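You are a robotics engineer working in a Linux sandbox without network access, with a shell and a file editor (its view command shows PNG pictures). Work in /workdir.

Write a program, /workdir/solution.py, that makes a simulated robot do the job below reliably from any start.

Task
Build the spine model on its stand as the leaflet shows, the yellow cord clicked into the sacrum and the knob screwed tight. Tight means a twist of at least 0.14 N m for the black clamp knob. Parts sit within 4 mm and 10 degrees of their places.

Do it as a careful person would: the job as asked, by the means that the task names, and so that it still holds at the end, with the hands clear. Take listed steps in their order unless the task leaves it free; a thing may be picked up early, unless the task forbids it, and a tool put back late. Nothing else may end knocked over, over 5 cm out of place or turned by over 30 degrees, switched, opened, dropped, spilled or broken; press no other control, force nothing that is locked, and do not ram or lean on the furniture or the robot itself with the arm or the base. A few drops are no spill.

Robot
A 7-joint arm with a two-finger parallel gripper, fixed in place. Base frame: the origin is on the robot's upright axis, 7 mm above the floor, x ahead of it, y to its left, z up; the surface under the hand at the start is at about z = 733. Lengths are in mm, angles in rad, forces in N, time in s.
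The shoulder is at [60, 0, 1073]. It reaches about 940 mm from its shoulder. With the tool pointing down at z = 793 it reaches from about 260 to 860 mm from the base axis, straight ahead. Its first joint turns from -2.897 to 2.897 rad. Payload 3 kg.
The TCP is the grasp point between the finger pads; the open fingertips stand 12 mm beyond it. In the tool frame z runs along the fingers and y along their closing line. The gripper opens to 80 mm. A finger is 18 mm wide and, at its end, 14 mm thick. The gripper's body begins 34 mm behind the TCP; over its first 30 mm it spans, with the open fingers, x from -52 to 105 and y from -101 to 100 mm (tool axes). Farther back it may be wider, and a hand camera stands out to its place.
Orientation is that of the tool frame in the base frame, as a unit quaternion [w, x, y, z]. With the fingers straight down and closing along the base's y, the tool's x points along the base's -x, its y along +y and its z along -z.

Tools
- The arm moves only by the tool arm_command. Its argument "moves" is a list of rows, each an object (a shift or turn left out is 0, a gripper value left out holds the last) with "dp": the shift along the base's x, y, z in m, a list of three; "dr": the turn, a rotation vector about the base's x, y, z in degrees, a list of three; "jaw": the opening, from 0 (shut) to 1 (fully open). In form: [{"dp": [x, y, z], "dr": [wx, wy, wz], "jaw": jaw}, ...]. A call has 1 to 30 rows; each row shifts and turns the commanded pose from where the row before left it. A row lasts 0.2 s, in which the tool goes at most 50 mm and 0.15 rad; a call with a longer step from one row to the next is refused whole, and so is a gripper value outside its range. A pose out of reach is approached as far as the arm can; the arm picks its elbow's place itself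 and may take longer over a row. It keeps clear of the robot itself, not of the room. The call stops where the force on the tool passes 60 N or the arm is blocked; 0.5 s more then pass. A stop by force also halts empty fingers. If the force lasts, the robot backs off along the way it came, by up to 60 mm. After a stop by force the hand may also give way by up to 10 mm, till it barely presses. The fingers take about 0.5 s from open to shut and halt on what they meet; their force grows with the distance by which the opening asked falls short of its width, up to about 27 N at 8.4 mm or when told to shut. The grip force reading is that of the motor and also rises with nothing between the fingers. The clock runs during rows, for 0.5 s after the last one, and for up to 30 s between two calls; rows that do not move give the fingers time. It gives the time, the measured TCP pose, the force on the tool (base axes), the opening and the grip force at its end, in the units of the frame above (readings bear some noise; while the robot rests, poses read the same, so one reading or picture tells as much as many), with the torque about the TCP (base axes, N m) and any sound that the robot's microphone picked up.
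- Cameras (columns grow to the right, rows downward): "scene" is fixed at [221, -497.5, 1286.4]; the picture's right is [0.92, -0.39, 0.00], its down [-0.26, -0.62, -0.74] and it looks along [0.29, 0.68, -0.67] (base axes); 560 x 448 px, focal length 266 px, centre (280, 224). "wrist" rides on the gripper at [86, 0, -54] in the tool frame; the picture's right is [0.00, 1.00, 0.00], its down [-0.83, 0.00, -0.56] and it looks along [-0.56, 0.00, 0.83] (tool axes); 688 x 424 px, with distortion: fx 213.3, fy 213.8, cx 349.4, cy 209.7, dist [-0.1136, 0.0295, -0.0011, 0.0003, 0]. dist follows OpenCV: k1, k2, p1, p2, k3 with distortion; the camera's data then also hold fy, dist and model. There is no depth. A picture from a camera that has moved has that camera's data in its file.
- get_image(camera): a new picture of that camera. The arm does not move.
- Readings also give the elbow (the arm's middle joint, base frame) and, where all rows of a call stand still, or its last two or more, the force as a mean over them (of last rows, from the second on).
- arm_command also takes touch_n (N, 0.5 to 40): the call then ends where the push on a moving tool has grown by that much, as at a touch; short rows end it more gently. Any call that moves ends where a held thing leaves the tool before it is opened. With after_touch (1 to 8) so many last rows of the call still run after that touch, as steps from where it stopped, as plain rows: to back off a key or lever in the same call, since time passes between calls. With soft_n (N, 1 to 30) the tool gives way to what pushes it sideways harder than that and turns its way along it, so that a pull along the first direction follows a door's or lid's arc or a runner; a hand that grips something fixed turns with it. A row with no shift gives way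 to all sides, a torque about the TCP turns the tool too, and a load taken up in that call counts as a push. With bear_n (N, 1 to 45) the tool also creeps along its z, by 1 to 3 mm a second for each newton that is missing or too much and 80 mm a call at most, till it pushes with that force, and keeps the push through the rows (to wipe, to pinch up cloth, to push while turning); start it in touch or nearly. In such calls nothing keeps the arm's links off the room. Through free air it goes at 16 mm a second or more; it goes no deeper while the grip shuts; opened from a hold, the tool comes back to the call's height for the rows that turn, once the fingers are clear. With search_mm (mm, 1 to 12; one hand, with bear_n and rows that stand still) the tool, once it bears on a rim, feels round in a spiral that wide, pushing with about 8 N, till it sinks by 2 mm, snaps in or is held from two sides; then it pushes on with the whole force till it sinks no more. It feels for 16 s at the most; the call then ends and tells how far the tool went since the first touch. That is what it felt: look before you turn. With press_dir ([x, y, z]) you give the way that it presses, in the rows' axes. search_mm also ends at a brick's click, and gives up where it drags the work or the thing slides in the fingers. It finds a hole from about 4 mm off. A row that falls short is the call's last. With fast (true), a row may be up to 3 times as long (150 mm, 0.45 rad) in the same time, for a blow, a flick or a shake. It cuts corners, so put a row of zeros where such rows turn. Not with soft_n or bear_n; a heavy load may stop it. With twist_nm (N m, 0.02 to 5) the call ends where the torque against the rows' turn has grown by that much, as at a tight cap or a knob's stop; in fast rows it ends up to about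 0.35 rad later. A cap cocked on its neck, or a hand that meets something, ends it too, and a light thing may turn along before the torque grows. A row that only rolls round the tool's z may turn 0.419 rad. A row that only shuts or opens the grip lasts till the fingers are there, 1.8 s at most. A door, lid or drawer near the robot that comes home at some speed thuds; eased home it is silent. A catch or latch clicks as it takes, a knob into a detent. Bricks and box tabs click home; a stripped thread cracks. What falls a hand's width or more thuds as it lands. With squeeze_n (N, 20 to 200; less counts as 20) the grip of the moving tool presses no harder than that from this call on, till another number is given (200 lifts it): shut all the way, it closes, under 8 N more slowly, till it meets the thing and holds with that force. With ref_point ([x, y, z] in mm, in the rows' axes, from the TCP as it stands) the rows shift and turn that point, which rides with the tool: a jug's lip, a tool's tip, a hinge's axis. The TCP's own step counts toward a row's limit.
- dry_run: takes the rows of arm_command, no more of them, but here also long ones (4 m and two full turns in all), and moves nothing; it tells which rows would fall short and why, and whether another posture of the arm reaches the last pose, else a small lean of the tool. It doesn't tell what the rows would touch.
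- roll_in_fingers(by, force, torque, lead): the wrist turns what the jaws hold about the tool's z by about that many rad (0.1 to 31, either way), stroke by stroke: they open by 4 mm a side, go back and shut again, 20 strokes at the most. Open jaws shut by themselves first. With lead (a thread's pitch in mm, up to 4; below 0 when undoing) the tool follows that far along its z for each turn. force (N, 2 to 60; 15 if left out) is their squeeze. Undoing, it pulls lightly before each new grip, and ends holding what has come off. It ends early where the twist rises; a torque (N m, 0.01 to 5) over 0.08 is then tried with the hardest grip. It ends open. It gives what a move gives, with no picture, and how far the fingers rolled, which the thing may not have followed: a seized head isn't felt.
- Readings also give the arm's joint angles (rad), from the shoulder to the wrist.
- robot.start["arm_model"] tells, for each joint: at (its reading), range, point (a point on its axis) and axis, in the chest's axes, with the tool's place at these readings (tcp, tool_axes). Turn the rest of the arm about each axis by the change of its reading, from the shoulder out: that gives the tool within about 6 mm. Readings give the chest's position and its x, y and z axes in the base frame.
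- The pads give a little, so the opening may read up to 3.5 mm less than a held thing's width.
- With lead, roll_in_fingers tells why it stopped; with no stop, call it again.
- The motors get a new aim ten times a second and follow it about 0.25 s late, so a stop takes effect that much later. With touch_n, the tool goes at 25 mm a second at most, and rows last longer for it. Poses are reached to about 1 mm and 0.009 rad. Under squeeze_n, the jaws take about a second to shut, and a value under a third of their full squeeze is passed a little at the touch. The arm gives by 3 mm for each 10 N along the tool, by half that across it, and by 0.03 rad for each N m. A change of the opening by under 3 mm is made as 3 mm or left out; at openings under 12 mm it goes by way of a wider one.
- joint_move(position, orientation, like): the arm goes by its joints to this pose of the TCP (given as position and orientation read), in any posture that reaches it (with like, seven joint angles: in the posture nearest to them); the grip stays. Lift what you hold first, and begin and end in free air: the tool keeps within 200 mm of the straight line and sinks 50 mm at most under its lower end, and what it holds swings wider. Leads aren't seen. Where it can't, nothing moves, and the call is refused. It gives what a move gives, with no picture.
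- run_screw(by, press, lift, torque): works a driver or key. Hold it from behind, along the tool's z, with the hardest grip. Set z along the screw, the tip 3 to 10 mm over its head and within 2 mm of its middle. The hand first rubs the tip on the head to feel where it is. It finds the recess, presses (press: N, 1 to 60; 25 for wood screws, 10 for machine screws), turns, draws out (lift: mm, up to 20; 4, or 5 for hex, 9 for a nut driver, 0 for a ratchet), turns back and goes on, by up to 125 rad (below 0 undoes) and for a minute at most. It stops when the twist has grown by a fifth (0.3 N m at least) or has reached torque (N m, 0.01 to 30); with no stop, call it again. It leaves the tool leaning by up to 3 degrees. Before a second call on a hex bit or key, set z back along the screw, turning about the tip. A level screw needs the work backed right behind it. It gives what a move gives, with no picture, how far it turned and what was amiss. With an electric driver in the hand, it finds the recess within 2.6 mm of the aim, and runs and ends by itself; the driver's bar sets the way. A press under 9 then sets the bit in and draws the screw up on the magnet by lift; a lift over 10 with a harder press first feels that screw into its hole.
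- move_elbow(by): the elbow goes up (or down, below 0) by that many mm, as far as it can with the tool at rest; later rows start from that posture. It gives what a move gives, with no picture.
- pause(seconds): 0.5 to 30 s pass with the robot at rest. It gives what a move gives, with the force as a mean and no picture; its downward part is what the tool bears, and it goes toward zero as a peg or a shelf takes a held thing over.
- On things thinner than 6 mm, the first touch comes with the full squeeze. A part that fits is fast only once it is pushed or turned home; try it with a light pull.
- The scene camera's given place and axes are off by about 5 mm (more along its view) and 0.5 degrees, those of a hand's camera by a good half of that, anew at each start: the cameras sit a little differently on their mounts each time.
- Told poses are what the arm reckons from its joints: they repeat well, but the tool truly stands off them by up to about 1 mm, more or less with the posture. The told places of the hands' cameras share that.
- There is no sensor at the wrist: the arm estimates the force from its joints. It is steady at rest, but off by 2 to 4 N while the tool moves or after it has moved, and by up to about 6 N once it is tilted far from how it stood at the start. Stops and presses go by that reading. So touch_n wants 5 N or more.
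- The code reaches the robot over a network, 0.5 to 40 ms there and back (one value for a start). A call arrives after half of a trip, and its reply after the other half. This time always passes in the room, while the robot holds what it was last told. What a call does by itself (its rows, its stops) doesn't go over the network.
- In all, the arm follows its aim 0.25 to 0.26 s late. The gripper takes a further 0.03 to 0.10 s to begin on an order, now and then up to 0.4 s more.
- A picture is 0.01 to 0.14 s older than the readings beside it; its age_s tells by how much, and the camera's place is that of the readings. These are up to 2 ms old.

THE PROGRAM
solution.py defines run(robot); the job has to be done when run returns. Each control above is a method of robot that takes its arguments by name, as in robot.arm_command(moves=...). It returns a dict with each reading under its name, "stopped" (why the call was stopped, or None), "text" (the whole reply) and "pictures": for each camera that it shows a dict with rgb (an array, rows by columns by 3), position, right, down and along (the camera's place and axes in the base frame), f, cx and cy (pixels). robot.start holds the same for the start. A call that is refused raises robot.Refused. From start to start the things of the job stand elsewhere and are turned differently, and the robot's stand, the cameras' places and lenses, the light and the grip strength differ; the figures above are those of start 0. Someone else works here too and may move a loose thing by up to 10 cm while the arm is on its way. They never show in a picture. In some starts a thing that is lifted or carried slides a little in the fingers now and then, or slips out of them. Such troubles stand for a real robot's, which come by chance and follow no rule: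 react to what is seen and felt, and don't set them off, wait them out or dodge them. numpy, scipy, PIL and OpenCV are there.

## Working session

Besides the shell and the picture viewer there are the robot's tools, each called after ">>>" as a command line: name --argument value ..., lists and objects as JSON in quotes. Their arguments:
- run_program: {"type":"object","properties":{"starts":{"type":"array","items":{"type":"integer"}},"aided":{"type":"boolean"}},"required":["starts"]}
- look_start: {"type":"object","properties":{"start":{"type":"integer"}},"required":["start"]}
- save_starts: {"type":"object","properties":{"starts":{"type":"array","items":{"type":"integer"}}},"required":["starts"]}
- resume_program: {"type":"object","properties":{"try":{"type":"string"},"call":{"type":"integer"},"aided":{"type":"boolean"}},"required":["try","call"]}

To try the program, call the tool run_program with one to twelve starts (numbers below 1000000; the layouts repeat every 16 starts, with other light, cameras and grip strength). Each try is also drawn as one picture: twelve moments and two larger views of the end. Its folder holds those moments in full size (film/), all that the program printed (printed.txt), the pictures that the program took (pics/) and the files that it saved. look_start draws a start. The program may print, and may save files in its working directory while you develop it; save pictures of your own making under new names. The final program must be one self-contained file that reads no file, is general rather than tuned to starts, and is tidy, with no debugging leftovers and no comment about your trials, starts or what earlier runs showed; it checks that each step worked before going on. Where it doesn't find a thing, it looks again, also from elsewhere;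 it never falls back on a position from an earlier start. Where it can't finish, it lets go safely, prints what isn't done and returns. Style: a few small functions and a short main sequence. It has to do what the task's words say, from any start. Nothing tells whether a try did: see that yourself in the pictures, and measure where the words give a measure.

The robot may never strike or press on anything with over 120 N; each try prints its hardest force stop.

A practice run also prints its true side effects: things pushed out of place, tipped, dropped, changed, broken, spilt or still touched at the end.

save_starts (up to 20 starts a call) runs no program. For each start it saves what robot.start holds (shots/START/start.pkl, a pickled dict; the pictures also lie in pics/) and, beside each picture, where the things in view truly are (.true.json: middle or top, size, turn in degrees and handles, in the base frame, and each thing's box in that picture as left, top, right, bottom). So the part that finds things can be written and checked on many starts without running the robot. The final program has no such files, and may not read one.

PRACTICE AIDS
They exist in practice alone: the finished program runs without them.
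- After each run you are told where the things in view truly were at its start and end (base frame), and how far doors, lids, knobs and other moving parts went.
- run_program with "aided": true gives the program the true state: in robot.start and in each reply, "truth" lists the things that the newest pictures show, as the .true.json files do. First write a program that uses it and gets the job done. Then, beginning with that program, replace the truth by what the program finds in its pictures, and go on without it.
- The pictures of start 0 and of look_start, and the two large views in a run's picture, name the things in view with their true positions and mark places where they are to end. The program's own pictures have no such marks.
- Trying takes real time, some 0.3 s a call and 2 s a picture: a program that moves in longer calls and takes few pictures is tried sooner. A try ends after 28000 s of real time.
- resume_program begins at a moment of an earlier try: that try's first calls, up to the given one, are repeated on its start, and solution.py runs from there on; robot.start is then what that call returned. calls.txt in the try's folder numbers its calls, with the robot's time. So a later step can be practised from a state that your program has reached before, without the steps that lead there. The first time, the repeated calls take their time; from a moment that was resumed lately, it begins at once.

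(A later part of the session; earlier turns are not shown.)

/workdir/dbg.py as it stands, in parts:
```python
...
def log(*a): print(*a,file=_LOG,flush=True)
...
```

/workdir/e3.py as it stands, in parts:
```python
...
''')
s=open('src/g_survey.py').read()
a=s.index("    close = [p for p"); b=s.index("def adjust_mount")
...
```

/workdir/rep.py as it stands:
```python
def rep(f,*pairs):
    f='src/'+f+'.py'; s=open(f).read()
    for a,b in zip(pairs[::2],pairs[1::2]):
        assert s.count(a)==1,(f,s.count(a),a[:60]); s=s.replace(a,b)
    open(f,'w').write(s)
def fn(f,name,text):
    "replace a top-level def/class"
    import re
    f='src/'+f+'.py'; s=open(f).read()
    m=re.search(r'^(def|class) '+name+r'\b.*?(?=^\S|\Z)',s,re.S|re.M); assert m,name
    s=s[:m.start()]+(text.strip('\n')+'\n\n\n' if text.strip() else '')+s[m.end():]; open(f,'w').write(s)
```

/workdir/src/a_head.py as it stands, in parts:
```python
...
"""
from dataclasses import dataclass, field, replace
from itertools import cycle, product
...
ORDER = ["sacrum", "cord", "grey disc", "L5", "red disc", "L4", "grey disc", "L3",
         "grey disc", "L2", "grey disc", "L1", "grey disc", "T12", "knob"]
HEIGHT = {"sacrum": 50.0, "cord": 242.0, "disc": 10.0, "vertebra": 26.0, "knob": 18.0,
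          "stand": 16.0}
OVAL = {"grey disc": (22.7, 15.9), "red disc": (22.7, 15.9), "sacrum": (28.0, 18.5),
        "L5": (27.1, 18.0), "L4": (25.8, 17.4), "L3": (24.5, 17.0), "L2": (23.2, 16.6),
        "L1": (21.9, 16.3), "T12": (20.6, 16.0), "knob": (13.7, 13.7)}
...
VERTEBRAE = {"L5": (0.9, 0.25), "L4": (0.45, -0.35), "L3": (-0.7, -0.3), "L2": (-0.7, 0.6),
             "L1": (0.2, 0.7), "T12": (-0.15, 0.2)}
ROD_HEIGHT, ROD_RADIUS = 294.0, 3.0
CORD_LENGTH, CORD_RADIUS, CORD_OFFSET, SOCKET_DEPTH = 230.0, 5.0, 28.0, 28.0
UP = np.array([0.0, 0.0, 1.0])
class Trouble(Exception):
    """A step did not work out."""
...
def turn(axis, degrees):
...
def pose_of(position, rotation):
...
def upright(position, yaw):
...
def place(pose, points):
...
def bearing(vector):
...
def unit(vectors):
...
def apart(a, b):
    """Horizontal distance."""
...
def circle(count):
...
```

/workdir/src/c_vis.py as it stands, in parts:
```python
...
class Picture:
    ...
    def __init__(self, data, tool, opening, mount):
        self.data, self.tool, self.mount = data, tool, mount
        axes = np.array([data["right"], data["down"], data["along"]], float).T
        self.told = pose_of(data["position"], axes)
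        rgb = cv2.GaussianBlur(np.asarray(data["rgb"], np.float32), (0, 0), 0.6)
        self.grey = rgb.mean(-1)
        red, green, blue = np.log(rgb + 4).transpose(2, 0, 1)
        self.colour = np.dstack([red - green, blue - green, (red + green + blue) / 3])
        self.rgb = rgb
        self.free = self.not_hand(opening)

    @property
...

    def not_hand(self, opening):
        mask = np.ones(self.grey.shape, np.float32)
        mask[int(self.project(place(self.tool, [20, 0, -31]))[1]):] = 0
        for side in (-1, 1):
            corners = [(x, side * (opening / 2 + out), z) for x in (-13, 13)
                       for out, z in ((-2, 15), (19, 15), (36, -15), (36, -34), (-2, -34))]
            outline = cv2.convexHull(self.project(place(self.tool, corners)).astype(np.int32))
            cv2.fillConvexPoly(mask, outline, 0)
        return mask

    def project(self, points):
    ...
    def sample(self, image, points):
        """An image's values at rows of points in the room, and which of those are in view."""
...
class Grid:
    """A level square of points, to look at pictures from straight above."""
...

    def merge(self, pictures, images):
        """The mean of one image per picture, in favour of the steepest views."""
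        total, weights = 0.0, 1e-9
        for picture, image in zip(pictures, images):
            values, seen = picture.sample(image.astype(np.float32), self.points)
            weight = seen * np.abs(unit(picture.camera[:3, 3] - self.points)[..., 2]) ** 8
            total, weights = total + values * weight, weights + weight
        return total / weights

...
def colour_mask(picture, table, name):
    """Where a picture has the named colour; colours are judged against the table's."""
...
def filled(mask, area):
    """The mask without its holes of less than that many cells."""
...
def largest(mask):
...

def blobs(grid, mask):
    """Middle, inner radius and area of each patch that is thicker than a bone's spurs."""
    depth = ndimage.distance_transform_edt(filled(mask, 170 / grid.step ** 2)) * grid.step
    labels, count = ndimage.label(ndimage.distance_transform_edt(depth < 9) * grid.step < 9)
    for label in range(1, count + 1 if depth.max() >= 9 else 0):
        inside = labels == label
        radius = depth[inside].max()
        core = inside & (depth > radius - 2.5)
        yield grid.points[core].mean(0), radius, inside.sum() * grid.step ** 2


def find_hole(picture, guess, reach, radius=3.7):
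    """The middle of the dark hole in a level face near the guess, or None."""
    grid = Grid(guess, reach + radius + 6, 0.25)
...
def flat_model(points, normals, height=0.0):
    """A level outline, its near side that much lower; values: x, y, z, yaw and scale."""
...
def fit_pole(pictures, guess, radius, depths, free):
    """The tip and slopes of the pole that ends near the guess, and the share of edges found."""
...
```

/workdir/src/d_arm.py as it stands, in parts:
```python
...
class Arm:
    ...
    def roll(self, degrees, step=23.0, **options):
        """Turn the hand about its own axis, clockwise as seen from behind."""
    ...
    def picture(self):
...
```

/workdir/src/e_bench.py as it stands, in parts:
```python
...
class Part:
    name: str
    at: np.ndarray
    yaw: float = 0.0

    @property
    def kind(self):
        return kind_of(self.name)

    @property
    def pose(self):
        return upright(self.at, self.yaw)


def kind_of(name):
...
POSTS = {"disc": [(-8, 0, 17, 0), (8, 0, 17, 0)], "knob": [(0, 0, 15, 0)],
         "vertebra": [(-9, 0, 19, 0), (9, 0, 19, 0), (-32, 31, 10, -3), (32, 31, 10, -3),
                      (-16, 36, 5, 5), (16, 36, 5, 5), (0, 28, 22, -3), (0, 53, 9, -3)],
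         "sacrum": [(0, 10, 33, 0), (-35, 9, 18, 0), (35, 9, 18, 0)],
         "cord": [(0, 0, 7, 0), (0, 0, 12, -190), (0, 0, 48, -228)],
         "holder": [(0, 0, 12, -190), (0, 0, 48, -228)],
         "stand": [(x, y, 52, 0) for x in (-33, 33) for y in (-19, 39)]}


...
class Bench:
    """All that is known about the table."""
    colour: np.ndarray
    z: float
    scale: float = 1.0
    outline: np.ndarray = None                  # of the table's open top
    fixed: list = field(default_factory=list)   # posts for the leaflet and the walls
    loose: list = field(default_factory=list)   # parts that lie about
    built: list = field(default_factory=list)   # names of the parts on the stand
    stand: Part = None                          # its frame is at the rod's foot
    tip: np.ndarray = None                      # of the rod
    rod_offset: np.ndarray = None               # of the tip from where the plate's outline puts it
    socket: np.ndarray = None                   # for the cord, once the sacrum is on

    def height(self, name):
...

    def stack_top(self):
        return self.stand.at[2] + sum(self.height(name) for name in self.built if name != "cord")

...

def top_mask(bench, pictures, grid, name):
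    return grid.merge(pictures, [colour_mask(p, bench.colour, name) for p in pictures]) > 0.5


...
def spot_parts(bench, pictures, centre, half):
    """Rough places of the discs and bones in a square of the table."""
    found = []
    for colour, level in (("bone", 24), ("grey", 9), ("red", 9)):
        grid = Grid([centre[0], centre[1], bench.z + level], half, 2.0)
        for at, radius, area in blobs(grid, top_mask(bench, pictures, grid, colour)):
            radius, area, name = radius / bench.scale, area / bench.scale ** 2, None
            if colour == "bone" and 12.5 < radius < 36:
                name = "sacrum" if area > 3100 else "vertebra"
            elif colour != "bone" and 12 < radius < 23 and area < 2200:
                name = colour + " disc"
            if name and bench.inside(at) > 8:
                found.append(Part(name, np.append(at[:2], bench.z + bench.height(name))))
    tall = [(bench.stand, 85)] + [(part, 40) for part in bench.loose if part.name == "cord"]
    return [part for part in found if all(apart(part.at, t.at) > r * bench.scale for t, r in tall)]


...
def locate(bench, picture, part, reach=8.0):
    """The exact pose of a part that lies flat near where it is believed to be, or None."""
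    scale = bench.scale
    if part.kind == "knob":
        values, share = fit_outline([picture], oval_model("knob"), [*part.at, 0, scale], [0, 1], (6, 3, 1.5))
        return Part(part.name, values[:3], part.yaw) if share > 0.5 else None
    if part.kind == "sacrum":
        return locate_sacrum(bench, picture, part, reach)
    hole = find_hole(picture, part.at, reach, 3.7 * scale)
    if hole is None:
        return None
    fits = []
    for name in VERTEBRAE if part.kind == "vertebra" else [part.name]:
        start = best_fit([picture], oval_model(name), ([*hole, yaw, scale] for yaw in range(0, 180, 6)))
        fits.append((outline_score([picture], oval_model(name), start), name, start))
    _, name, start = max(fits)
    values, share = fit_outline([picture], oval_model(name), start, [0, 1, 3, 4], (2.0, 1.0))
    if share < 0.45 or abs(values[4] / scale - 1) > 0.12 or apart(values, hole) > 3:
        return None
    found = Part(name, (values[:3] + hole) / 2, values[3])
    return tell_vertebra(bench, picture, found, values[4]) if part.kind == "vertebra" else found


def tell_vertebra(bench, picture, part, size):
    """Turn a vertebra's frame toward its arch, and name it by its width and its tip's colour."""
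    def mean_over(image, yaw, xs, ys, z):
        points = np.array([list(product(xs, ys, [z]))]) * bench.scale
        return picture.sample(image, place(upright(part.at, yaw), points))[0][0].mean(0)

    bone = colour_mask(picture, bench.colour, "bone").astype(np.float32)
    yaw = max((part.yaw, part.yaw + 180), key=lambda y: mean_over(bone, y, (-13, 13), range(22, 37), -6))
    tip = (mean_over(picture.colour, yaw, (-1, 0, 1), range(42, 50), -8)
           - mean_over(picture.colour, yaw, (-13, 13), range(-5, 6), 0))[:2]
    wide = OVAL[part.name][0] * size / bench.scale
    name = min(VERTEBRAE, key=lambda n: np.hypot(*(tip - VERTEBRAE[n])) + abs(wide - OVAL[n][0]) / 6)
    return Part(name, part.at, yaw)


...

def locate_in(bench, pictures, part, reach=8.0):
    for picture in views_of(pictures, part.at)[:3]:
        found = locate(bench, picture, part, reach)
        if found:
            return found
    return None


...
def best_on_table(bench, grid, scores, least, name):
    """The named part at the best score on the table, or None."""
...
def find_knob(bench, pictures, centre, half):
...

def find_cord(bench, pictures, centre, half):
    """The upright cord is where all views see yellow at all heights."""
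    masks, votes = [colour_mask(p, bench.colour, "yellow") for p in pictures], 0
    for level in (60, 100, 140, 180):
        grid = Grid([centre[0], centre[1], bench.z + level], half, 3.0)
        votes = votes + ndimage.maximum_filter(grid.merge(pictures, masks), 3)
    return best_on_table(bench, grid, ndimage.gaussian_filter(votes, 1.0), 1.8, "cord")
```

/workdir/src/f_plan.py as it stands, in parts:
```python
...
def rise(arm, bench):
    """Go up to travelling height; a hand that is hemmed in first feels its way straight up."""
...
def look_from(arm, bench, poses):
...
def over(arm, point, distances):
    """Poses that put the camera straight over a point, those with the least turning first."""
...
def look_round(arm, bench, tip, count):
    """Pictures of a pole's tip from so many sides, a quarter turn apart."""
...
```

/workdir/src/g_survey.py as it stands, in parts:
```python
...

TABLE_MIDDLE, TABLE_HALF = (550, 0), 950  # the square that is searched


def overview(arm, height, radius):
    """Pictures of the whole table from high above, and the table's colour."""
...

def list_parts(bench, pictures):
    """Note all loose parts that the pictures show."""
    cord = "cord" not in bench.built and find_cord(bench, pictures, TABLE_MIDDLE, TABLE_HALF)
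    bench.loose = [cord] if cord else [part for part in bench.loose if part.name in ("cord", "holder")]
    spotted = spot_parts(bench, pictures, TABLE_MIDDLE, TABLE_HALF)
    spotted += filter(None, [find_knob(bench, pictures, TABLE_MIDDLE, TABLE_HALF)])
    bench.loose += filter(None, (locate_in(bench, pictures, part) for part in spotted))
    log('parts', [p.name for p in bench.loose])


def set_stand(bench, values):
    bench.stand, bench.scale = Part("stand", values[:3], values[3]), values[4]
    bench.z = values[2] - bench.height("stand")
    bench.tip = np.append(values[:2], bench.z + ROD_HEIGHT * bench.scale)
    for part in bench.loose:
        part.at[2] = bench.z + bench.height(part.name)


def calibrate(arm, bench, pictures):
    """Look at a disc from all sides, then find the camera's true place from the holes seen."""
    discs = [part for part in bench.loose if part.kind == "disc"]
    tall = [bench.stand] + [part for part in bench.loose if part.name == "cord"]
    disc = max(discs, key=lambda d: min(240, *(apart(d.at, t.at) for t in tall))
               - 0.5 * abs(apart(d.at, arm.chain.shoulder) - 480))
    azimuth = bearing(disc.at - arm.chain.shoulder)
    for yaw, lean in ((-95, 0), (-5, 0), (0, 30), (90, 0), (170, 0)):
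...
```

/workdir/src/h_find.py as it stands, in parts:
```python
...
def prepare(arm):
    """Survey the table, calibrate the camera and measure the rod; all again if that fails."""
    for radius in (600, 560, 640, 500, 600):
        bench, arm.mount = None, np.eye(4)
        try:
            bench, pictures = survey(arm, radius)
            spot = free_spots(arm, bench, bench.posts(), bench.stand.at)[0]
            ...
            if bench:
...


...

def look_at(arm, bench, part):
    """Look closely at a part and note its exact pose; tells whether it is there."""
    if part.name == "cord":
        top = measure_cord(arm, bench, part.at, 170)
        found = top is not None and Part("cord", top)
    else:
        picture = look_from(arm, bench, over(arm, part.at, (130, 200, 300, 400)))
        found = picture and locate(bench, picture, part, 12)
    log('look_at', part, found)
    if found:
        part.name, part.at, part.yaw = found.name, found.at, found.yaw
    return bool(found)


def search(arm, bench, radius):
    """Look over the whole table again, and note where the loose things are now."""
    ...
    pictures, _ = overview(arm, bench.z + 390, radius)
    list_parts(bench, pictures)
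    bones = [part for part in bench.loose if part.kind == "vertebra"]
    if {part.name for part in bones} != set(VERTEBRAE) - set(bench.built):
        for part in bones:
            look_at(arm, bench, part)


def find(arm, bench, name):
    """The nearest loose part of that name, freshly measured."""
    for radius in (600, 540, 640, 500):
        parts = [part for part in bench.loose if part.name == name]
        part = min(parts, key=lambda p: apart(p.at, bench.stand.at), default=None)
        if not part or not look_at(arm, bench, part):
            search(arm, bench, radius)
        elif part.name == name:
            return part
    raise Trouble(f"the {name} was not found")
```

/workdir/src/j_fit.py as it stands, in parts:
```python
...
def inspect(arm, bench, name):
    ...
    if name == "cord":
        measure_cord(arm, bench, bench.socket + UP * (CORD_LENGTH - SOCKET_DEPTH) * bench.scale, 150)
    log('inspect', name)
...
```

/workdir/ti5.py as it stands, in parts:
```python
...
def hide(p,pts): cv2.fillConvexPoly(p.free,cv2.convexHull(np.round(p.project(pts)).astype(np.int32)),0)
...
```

View /workdir/v/m.png

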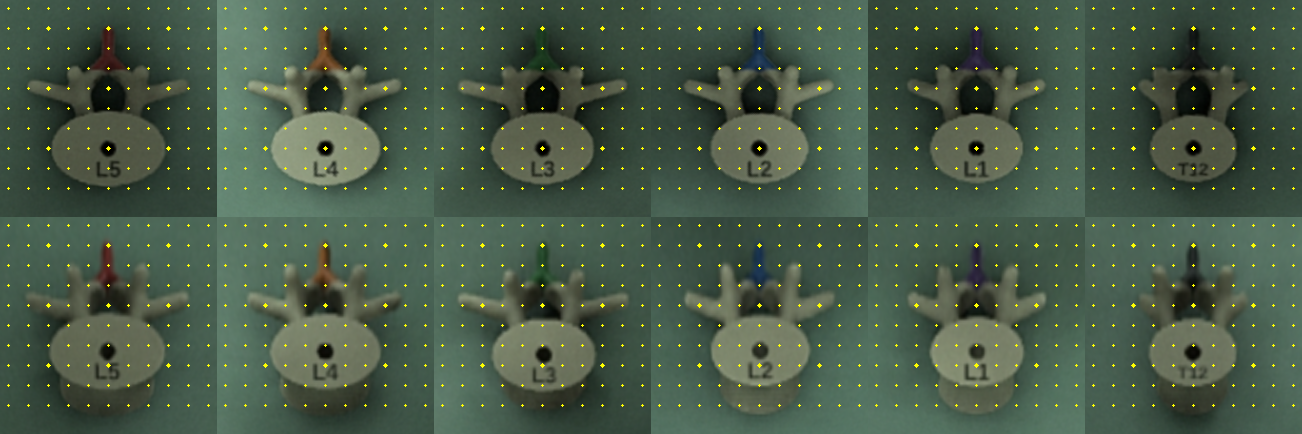

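```bash
cd /workdir; cp -r src src_v3; cat > ed1.py <<'E'
from rep import *
rep('a_head','from dataclasses import','from collections import Counter\nfrom dataclasses import',
'''HEIGHT = {"sacrum": 50.0, "cord": 242.0, "disc": 10.0, "vertebra": 26.0, "knob": 18.0,
          "stand": 16.0}''','''HEIGHT = {"sacrum": 50.0, "cord": 242.0, "disc": 10.0, "vertebra": 26.0, "knob": 18.0, "stand": 16.0}
COLOUR = {"grey disc": "grey", "red disc": "red", "cord": "yellow", "knob": "dark"}  # all else is bone''')
rep('c_vis','''        self.free = self.not_hand(opening)
''','''        self.free = np.ones_like(self.grey)  # 0 where the view is blocked
        self.hide_hand(opening)
''','''    def not_hand(self, opening):
        mask = np.ones(self.grey.shape, np.float32)
        mask[int(self.project(place(self.tool, [20, 0, -31]))[1]):] = 0
        for side in (-1, 1):
            corners = [(x, side * (opening / 2 + out), z) for x in (-13, 13)
                       for out, z in ((-2, 15), (19, 15), (36, -15), (36, -34), (-2, -34))]
            outline = cv2.convexHull(self.project(place(self.tool, corners)).astype(np.int32))
            cv2.fillConvexPoly(mask, outline, 0)
        return mask
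''','''    def hide(self, corners):
        cv2.fillConvexPoly(self.free, cv2.convexHull(self.project(corners).astype(np.int32)), 0)

    def hide_hand(self, opening):
        self.free[int(self.project(place(self.tool, [20, 0, -31]))[1]):] = 0
        for side in (-1, 1):
            self.hide(place(self.tool, [(x, side * (opening / 2 + out), z) for x in (-13, 13)
                                        for out, z in ((-2, 15), (19, 15), (36, -15), (36, -34), (-2, -34))]))

    def hide_posts(self, posts, level):
        """Leave out upright posts (x, y, radius, top) as far as they stand over a level."""
        for x, y, radius, top in posts:
            if top > level + 8:
                self.hide(np.vstack([circle(8) * (radius + 2) + [x, y, z] for z in (level, top)]))
''','''    def merge(self, pictures, images):''','''    def merge(self, pictures, images, favour=8):''','** 8\n','** favour\n')
fn('c_vis','blobs','''
def blobs(grid, mask):
    """Middle, inner radius and area of each patch that is thicker than a bone's spurs."""
    depth = ndimage.distance_transform_edt(filled(mask, 170 / grid.step ** 2)) * grid.step
    cores, count = ndimage.label(depth >= 9)
    distance, nearest = ndimage.distance_transform_edt(cores == 0, return_indices=True)
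    labels = cores[tuple(nearest)] * (distance * grid.step < 9)
    for label in range(1, count + 1):
        inside = labels == label
        radius = depth[inside].max()
        core = inside & (depth > radius - 2.5)
        yield grid.points[core].mean(0), radius, inside.sum() * grid.step ** 2
''')
fn('c_vis','oval_model','''
def oval_model(name, height=0.0):
    """A part's top face or, given its height, its silhouette, which is all that the black knob shows."""
    wide, deep = OVAL[name]
    return flat_model(circle(72) * [wide, deep, 0], unit(circle(72) * [deep, wide, 0]),
                      HEIGHT[name] if name == "knob" else height)
''')
rep('e_bench','''    yaw: float = 0.0

    @property
    def kind''','''    yaw: float = 0.0
    tilt: float = 0.0  # about its x: -90 where it has fallen on its side, -180 upside down

    @property
    def kind''','''        return upright(self.at, self.yaw)
''','''        return pose_of(self.at, turn("z", self.yaw) @ turn("x", self.tilt))
''','''         "holder": [(0, 0, 12, -190), (0, 0, 48, -228)],
         "stand": [(x, y, 52, 0) for x in (-33, 33) for y in (-19, 39)]}
''','''         "stand": [(x, y, 26, 0) for x in range(-50, 51, 25) for y in range(-35, 56, 30)]}
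# Balls (x, y, z, radius) that cover a part, in its own frame.
BODY = {"disc": [(x, 0, -5, 17) for x in (-8, 8)], "knob": [(0, 0, -9, 16)],
        "vertebra": [(x, y, -12, 22) for x, y in ((-9, 0), (9, 0), (-24, 30), (24, 30), (0, 42))],
        "sacrum": [(x, 10, -25, 33) for x in (-24, 0, 24)],
        "cord": [(0, 0, -z, 8) for z in range(0, 231, 10)]}
''','''# posts for the leaflet and the walls''','''# posts for the leaflet, the walls and the cord's holder''')
s=open('src/e_bench.py').read()
a=s.index('    def stack_top(self)'); b=s.index('def top_mask')
s=s[:a]+'''    def length(self, name):
        return CORD_LENGTH * self.scale if name == "cord" else self.height(name)

    def stack_top(self):
        return self.stand.at[2] + sum(self.height(name) for name in self.built if name != "cord")

    def seat(self, name):
        """The next part as it is to sit on the stand."""
        if name == "cord":
            return Part(name, self.socket + UP * (CORD_LENGTH - SOCKET_DEPTH) * self.scale)
        return Part(name, np.append(self.tip[:2], self.stack_top() + self.height(name)), self.stand.yaw)

    def inside(self, point):
        """How far a point is within the table's open top."""
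        return cv2.pointPolygonTest(self.outline, (float(point[0]), float(point[1])), True)

    def ground(self, point):
        """The point under the given one on the table, or on the stand's plate."""
        x, y, _ = place(np.linalg.inv(self.stand.pose), point) / self.scale
        return np.append(point[:2], self.stand.at[2] if abs(x) < 75 and abs(y - 10) < 70 else self.z)

    def posts_of(self, part, shape=None):
        shape = np.array(BODY[part.kind] if part.tilt else shape or POSTS[part.kind]) * self.scale
        if part.tilt:
            return np.insert(place(part.pose, shape[:, :3]) + UP * shape[:, 3:], 2, shape[:, 3], axis=1)
        return np.insert(place(part.pose, shape[:, [0, 1, 3]]), 2, shape[:, 2], axis=1)

    def model_posts(self):
        stack = (self.stack_top() - self.stand.at[2]) / self.scale
        model = [(0, 0, ROD_RADIUS, ROD_HEIGHT - HEIGHT["stand"])]
        if self.built:
            model += [(x, y, r, HEIGHT["sacrum"]) for x, y, r, _ in POSTS["sacrum"]]
        if "cord" in self.built:
            model.append((0, CORD_OFFSET, CORD_RADIUS, 252))
        if "L5" in self.built:
            model += [(x, y, r, stack + top) for x, y, r, top in POSTS["vertebra"]]
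        return self.posts_of(self.stand, model)

    def posts(self, without=None):
        return np.vstack([*self.fixed, self.model_posts(),
                          *(self.posts_of(part) for part in [self.stand, *self.loose] if part is not without)])


def shows(bench, pictures, part):
    """Whether the pictures have a part's colour where it is believed to be."""
    points = np.outer(range(10, 180, 5), -UP) if part.name == "cord" else circle(24) * 10 - UP * 3
    samples = [picture.sample(colour_mask(picture, bench.colour, COLOUR.get(part.name, "bone")) * 1.0,
                              [place(part.pose, points)]) for picture in pictures]
    return sum((values - 0.45)[seen].sum() for values, seen in samples) >= 0


'''+s[b:]
open('src/e_bench.py','w').write(s)
rep('e_bench','''                found.append(Part(name, np.append(at[:2], bench.z + bench.height(name))))
    tall = [(bench.stand, 85)] + [(part, 40) for part in bench.loose if part.name == "cord"]
    return [part for part in found if all(apart(part.at, t.at) > r * bench.scale for t, r in tall)]
''','''                found.append(Part(name, bench.ground(at) + UP * bench.height(name)))
    return [part for part in found if apart(part.at, bench.tip) > 30]
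''','''    return Part(name, part.at, yaw)
''','''    letters = mean_over(picture.grey, yaw, range(-6, 7), range(-13, -7), 0)
    log('letters', name, letters / mean_over(picture.grey, yaw, (-12, 12), range(-8, 0), 0))
    if letters > 0.93 * mean_over(picture.grey, yaw, (-12, 12), range(-8, 0), 0):
        return Part(name, part.at - UP * bench.height(name), yaw + 180, -180)
    return Part(name, part.at, yaw)
''','''    """Turn a vertebra's frame toward its arch, and name it by its width and its tip's colour."""''',
'''    """Turn a vertebra's frame toward its arch, and name it by its width and its tip's colour.

    One that shows no lettering lies upside down."""''',
'''def locate_in(''','''def locate_lying(bench, picture, name, middle):
    """The sacrum, the cord or the knob on its side, by its silhouette from above, or None."""
    length = bench.length(name)
    grid = Grid(bench.ground(middle) + UP * AXIS_HEIGHT[name] * bench.scale, 1.3 * length, 1.0)
    mask = top_mask(bench, [picture], grid, COLOUR.get(name, "bone"))
    if not mask.any():
        return None
    points = grid.points[largest(mask)]
    yaw = np.argmin(np.ptp(points @ circle(720).T, axis=0)) / 2 + (0 if name == "cord" else 90)
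    x, y, _ = (points @ turn("z", yaw)).T
    if y.mean() < (y.min() + y.max()) / 2:  # the sacrum's top is its wide end
        x, y, yaw = -x, -y, yaw + 180
    log('lying', name, np.ptp(y) / length, np.ptp(x))
    if not 0.85 < np.ptp(y) / length < 1.3:
        return None
    foot = x[y < y.min() + (length if name == "cord" else 15)]
    return Part(name, turn("z", yaw) @ [foot.mean(), (y.min() + y.max() + length) / 2, points[0, 2]], yaw, -90)


def locate_in(''','''# Balls (x, y, z, radius) that cover a part''','''AXIS_HEIGHT = {"sacrum": 28, "cord": CORD_RADIUS, "knob": 14}  # of the parts that can lie on their sides
# Balls (x, y, z, radius) that cover a part''')
fn('e_bench','find_cord','''
def find_cord(bench, pictures, centre, half):
    """The cord lies where all views see a yellow line, or stands where they see yellow at all heights."""
    masks, votes = [colour_mask(p, bench.colour, "yellow") for p in pictures], 0
    grid = Grid([centre[0], centre[1], bench.z + CORD_RADIUS], half, 3.0)
    line = grid.merge(pictures, map(ndimage.binary_dilation, masks), 1) > 0.75
    points = grid.points[largest(line)] if line.any() else grid.points[0, :1]
    axis = np.linalg.svd(points - points.mean(0))[2][0]
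    log('line', np.ptp(points @ axis))
    if np.ptp(points @ axis) > 0.7 * bench.length("cord"):
        return Part("cord", points.mean(0) + axis * bench.length("cord") / 2, bearing(axis) - 90, -90)
    for level in (60, 100, 140, 180):
        grid = Grid([centre[0], centre[1], bench.z + level], half, 3.0)
        votes = votes + ndimage.maximum_filter(grid.merge(pictures, masks), 3)
    return best_on_table(bench, grid, ndimage.gaussian_filter(votes, 1.0), 1.8, "cord")
''')
E
python3 ed1.py; cat tl.py | head -30
```

```text
import sys,re
for r in sys.argv[1:]:
    print('==',r); cur=''
    for l in open(f'runs/{r}/log.txt'):
        m=re.match(r'(on|stroke|fine|open)(.*?) (\[\(.*\)\]) Mz (\[.*?\])(.*)',l)
        if l.startswith('level'): print(l.strip())
        if not m: continue
        T={t[0][:5]:t for t in eval(m[3])}; k=T.get('black'); s=T.get('model'); M=eval(m[4])
        if m[1]=='fine': cur+=' %d/%d/%.2f'%(k[2],s[2],M[2]); continue
        if cur: print('    ',cur); cur=''
        print(m[1],m[2],'knob',k[1][2],k[2],'stand',*map(int,s[1]),s[2],s[3],'M',M[2],m[5][-40:])
```

```bash
cd /workdir; cat > ed2.py <<'E'
from rep import *
rep('e_bench','''    letters = mean_over(picture.grey, yaw, range(-6, 7), range(-13, -7), 0)
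    log('letters', name, letters / mean_over(picture.grey, yaw, (-12, 12), range(-8, 0), 0))
    if letters > 0.93 * mean_over(picture.grey, yaw, (-12, 12), range(-8, 0), 0):
        return Part(name, part.at - UP * bench.height(name), yaw + 180, -180)
''','','''its tip's colour.

    One that shows no lettering lies upside down."""''','''its tip's colour."""''',
'''def locate_in(''','''def upside_down(bench, picture, part):
    """Whether a vertebra shows no lettering, or the knob shows its bore."""
    def mean_over(xs, ys):
        return patch_mean(bench, picture, picture.grey, part.pose, xs, ys)

    if part.kind == "vertebra":
        log('letters', mean_over(range(-6, 7), range(-13, -7)) / mean_over((-12, 12), range(-8, 0)))
        return mean_over(range(-6, 7), range(-13, -7)) > 0.92 * mean_over((-12, 12), range(-8, 0))
    log('bore', mean_over((-1, 1), (-1, 1)) / mean_over((-6, 6), (-6, 6)))
    return part.kind == "knob" and abs(np.log(mean_over((-1, 1), (-1, 1)) / mean_over((-6, 6), (-6, 6)))) > 0.25


def examine(bench, picture, part):
    """The exact pose of a part, however it lies, in a picture from straight above it; or None."""
    found = None if part.name == "cord" else locate(bench, picture, part, 12)
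    if part.name == "knob" or not found and part.name in AXIS_HEIGHT:
        found = locate_lying(bench, picture, part.name, part.at) or found
    if found and not found.tilt and upside_down(bench, picture, found):
        return Part(found.name, found.at - UP * bench.height(found.name), found.yaw + 180, -180)
    return found


def locate_in(''','''    def ground(self, point):''','''    def missing(self):
        """The kinds of which fewer parts are known than are still needed."""
        return Counter(map(kind_of, ORDER[len(self.built):])) - Counter(part.kind for part in self.loose)

    def middle(self, part):
        return place(part.pose, UP * -self.length(part.name) / 2)

    def ground(self, point):''')
fn('e_bench','tell_vertebra','''
def patch_mean(bench, picture, image, pose, xs, ys, z=0):
    return picture.sample(image, place(pose, np.array([list(product(xs, ys, [z]))]) * bench.scale))[0][0].mean(0)


def tell_vertebra(bench, picture, part, size):
    """Turn a vertebra's frame toward its arch, and name it by its width and its tip's colour."""
    def mean_over(image, yaw, *patch):
        return patch_mean(bench, picture, image, upright(part.at, yaw), *patch)

    bone = colour_mask(picture, bench.colour, "bone").astype(np.float32)
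    yaw = max((part.yaw, part.yaw + 180), key=lambda y: mean_over(bone, y, (-13, 13), range(22, 37), -6))
    tip = (mean_over(picture.colour, yaw, (-1, 0, 1), range(42, 50), -8)
           - mean_over(picture.colour, yaw, (-13, 13), range(-5, 6)))[:2]
    wide = OVAL[part.name][0] * size / bench.scale
    name = min(VERTEBRAE, key=lambda n: np.hypot(*(tip - VERTEBRAE[n])) + abs(wide - OVAL[n][0]) / 6)
    return Part(name, part.at, yaw)
''')
# ---- survey
rep('g_survey','''  # the square that is searched
''','''  # the square that is searched
RADII = (600, 440, 660, 520)              # of the arcs from which it is seen
''','''    list_parts(bench, pictures)
    kinds, needed = [part.kind for part in bench.loose], [kind_of(name) for name in ORDER]
    missing = sorted({kind for kind in needed if kinds.count(kind) < needed.count(kind)})
    if "cord" in missing or len(kinds) < len(needed) - 2:
        raise Trouble("could not make out every " + ", ".join(missing))
    return bench, pictures
''','''    take_stock(arm, bench, pictures, [other for other in RADII if other != radius][:2])
    if "cord" in bench.missing() or bench.missing().total() > 2:
        raise Trouble("could not make out every " + ", ".join(bench.missing()))
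    return bench, pictures
''','''    for part in bench.loose:
        part.at[2] = bench.z + bench.height(part.name)
''','''    for part in bench.loose:
        if not part.tilt:
            part.at = bench.ground(part.at) + UP * bench.height(part.name)
''')
fn('g_survey','list_parts','''
def list_parts(bench, pictures):
    """Note all loose parts that can be made out in the pictures; returns the doubtful ones."""
    pictures = [picture.without(bench.model_posts(), bench.stand.at[2]) for picture in pictures]
    cord = "cord" not in bench.built and find_cord(bench, pictures, TABLE_MIDDLE, TABLE_HALF)
    bench.loose = [cord] if cord else [part for part in bench.loose if part.name == "cord"]
    if bench.loose:
        pictures = [picture.without(bench.posts_of(bench.loose[0])[:1], bench.z + 20) for picture in pictures]
    spotted = spot_parts(bench, pictures, TABLE_MIDDLE, TABLE_HALF)
    spotted += filter(None, [find_knob(bench, pictures, TABLE_MIDDLE, TABLE_HALF)])
    located = [locate_in(bench, pictures, part) for part in spotted]
    bench.loose += filter(None, located)
    log('parts', [p.name[:4] for p in bench.loose], [part for part, found in zip(spotted, located) if not found])
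    return [part for part, found in zip(spotted, located) if not found]


def take_stock(arm, bench, pictures, radii):
    """Note the loose parts, and add pictures from further arcs as long as some are missing."""
    doubtful = list_parts(bench, pictures)
    for radius in radii:
        if bench.missing():
            pictures += overview(arm, bench.z + 390, radius)[0]
            doubtful = list_parts(bench, pictures)
    bench.loose += [part for part in doubtful if part.kind in bench.missing()]
''')
rep('c_vis','''    def hide_posts(self, posts, level):
        """Leave out upright posts (x, y, radius, top) as far as they stand over a level."""
        for x, y, radius, top in posts:
            if top > level + 8:
                self.hide(np.vstack([circle(8) * (radius + 2) + [x, y, z] for z in (level, top)]))
''','''    def without(self, posts, level):
        """A copy that leaves out upright posts (x, y, radius, top) as far as they stand over a level."""
        other = copy(self)
        other.free = self.free.copy()
        for x, y, radius, top in posts:
            if top > level + 8:
                other.hide(np.vstack([circle(8) * (radius + 2) + [x, y, z] for z in np.linspace(level, top, 6)]))
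        return other
''')
rep('a_head','from dataclasses import','from copy import copy\nfrom dataclasses import')
rep('h_find','for radius in (600, 560, 640, 500, 600):','for radius in (600, 560, 640, 520, 600):')
fn('h_find','look_at','''
def look_at(arm, bench, part):
    """Look closely at a part and note its exact pose; tells whether it is there."""
    if part.name == "cord" and not part.tilt:
        found = measure_cord(arm, bench, part.at)
    else:
        lying_cord = part.name == "cord"
        face = bench.ground(bench.middle(part)) + UP * (70 if lying_cord else bench.height(part.name))
        picture = look_from(arm, bench, over(arm, face, (130, 200, 300, 400)))
        found = picture and examine(bench, picture, Part(part.name, face))
    log('look_at', part, found)
    if found:
        part.name, part.at, part.yaw, part.tilt = found.name, found.at, found.yaw, found.tilt
    return bool(found)
''')
fn('h_find','measure_cord','''
def measure_cord(arm, bench, guess):
    """The upright cord whose top is near the guess, or None."""
    pictures = look_round(arm, bench, guess, 3)
    values, share = fit_pole(pictures, guess, CORD_RADIUS * bench.scale, np.geomspace(16, 170, 30), [0, 1, 3, 4])
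    log('cord', guess, values[:3], values[3:] * 230, share)
    cord = Part("cord", values[:3])
    return cord if share > 0.5 and shows(bench, pictures, cord) else None
''')
fn('h_find','search','''
def search(arm, bench, radii=RADII):
    """Look over the whole table again, and note where the loose things are now."""
    rise(arm, bench)
    take_stock(arm, bench, overview(arm, bench.z + 390, radii[0])[0], radii[1:3])
''')
fn('h_find','find','''
def find(arm, bench, name):
    """The nearest loose part of that name, freshly measured."""
    for attempt in range(len(RADII)):
        if attempt:
            search(arm, bench, np.roll(RADII, attempt - 1))
        alike = [part for part in bench.loose if part.name == name or part.kind == kind_of(name) == "vertebra"]
        for part in sorted(alike, key=lambda p: (p.name != name, apart(p.at, bench.tip))):
            there = look_at(arm, bench, part)
            if there and part.name == name:
                return part
            if not there and not attempt:
                break
    raise Trouble(f"the {name} was not found")
''')
E
python3 ed2.py; grep -n "BODY\|length_of" src/*.py | cut -c1-110
```

```text
src/e_bench.py:32:BODY = {"disc": [(x, 0, -5, 17) for x in (-8, 8)], "knob": [(0, 0, -9, 16)],
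src/e_bench.py:85:        shape = np.array(BODY[part.kind] if part.tilt else shape or POSTS[part.kind]) * self
src/i_hold.py:21:BODY = {"disc": [(x, 0, -5, 17) for x in (-8, 8)], "knob": [(0, 0, -9, 16)],
src/i_hold.py:61:def length_of(bench, name):
src/i_hold.py:66:    balls = np.array(BODY[part.kind]) * bench.scale
src/i_hold.py:72:    return upright((bench.socket if name == "cord" else bench.tip) + UP * length_of(bench, na
src/i_hold.py:77:    entry, length = entry_pose(bench, name) @ grip, length_of(bench, name)
src/j_fit.py:12:    mouth = hold.in_tool(UP * -length_of(bench, hold.part.name))
src/j_fit.py:134:        arm.settle(shifted(entry_pose(bench, name) @ hold.grip, UP * 5), hold.in_tool(UP * -l
```

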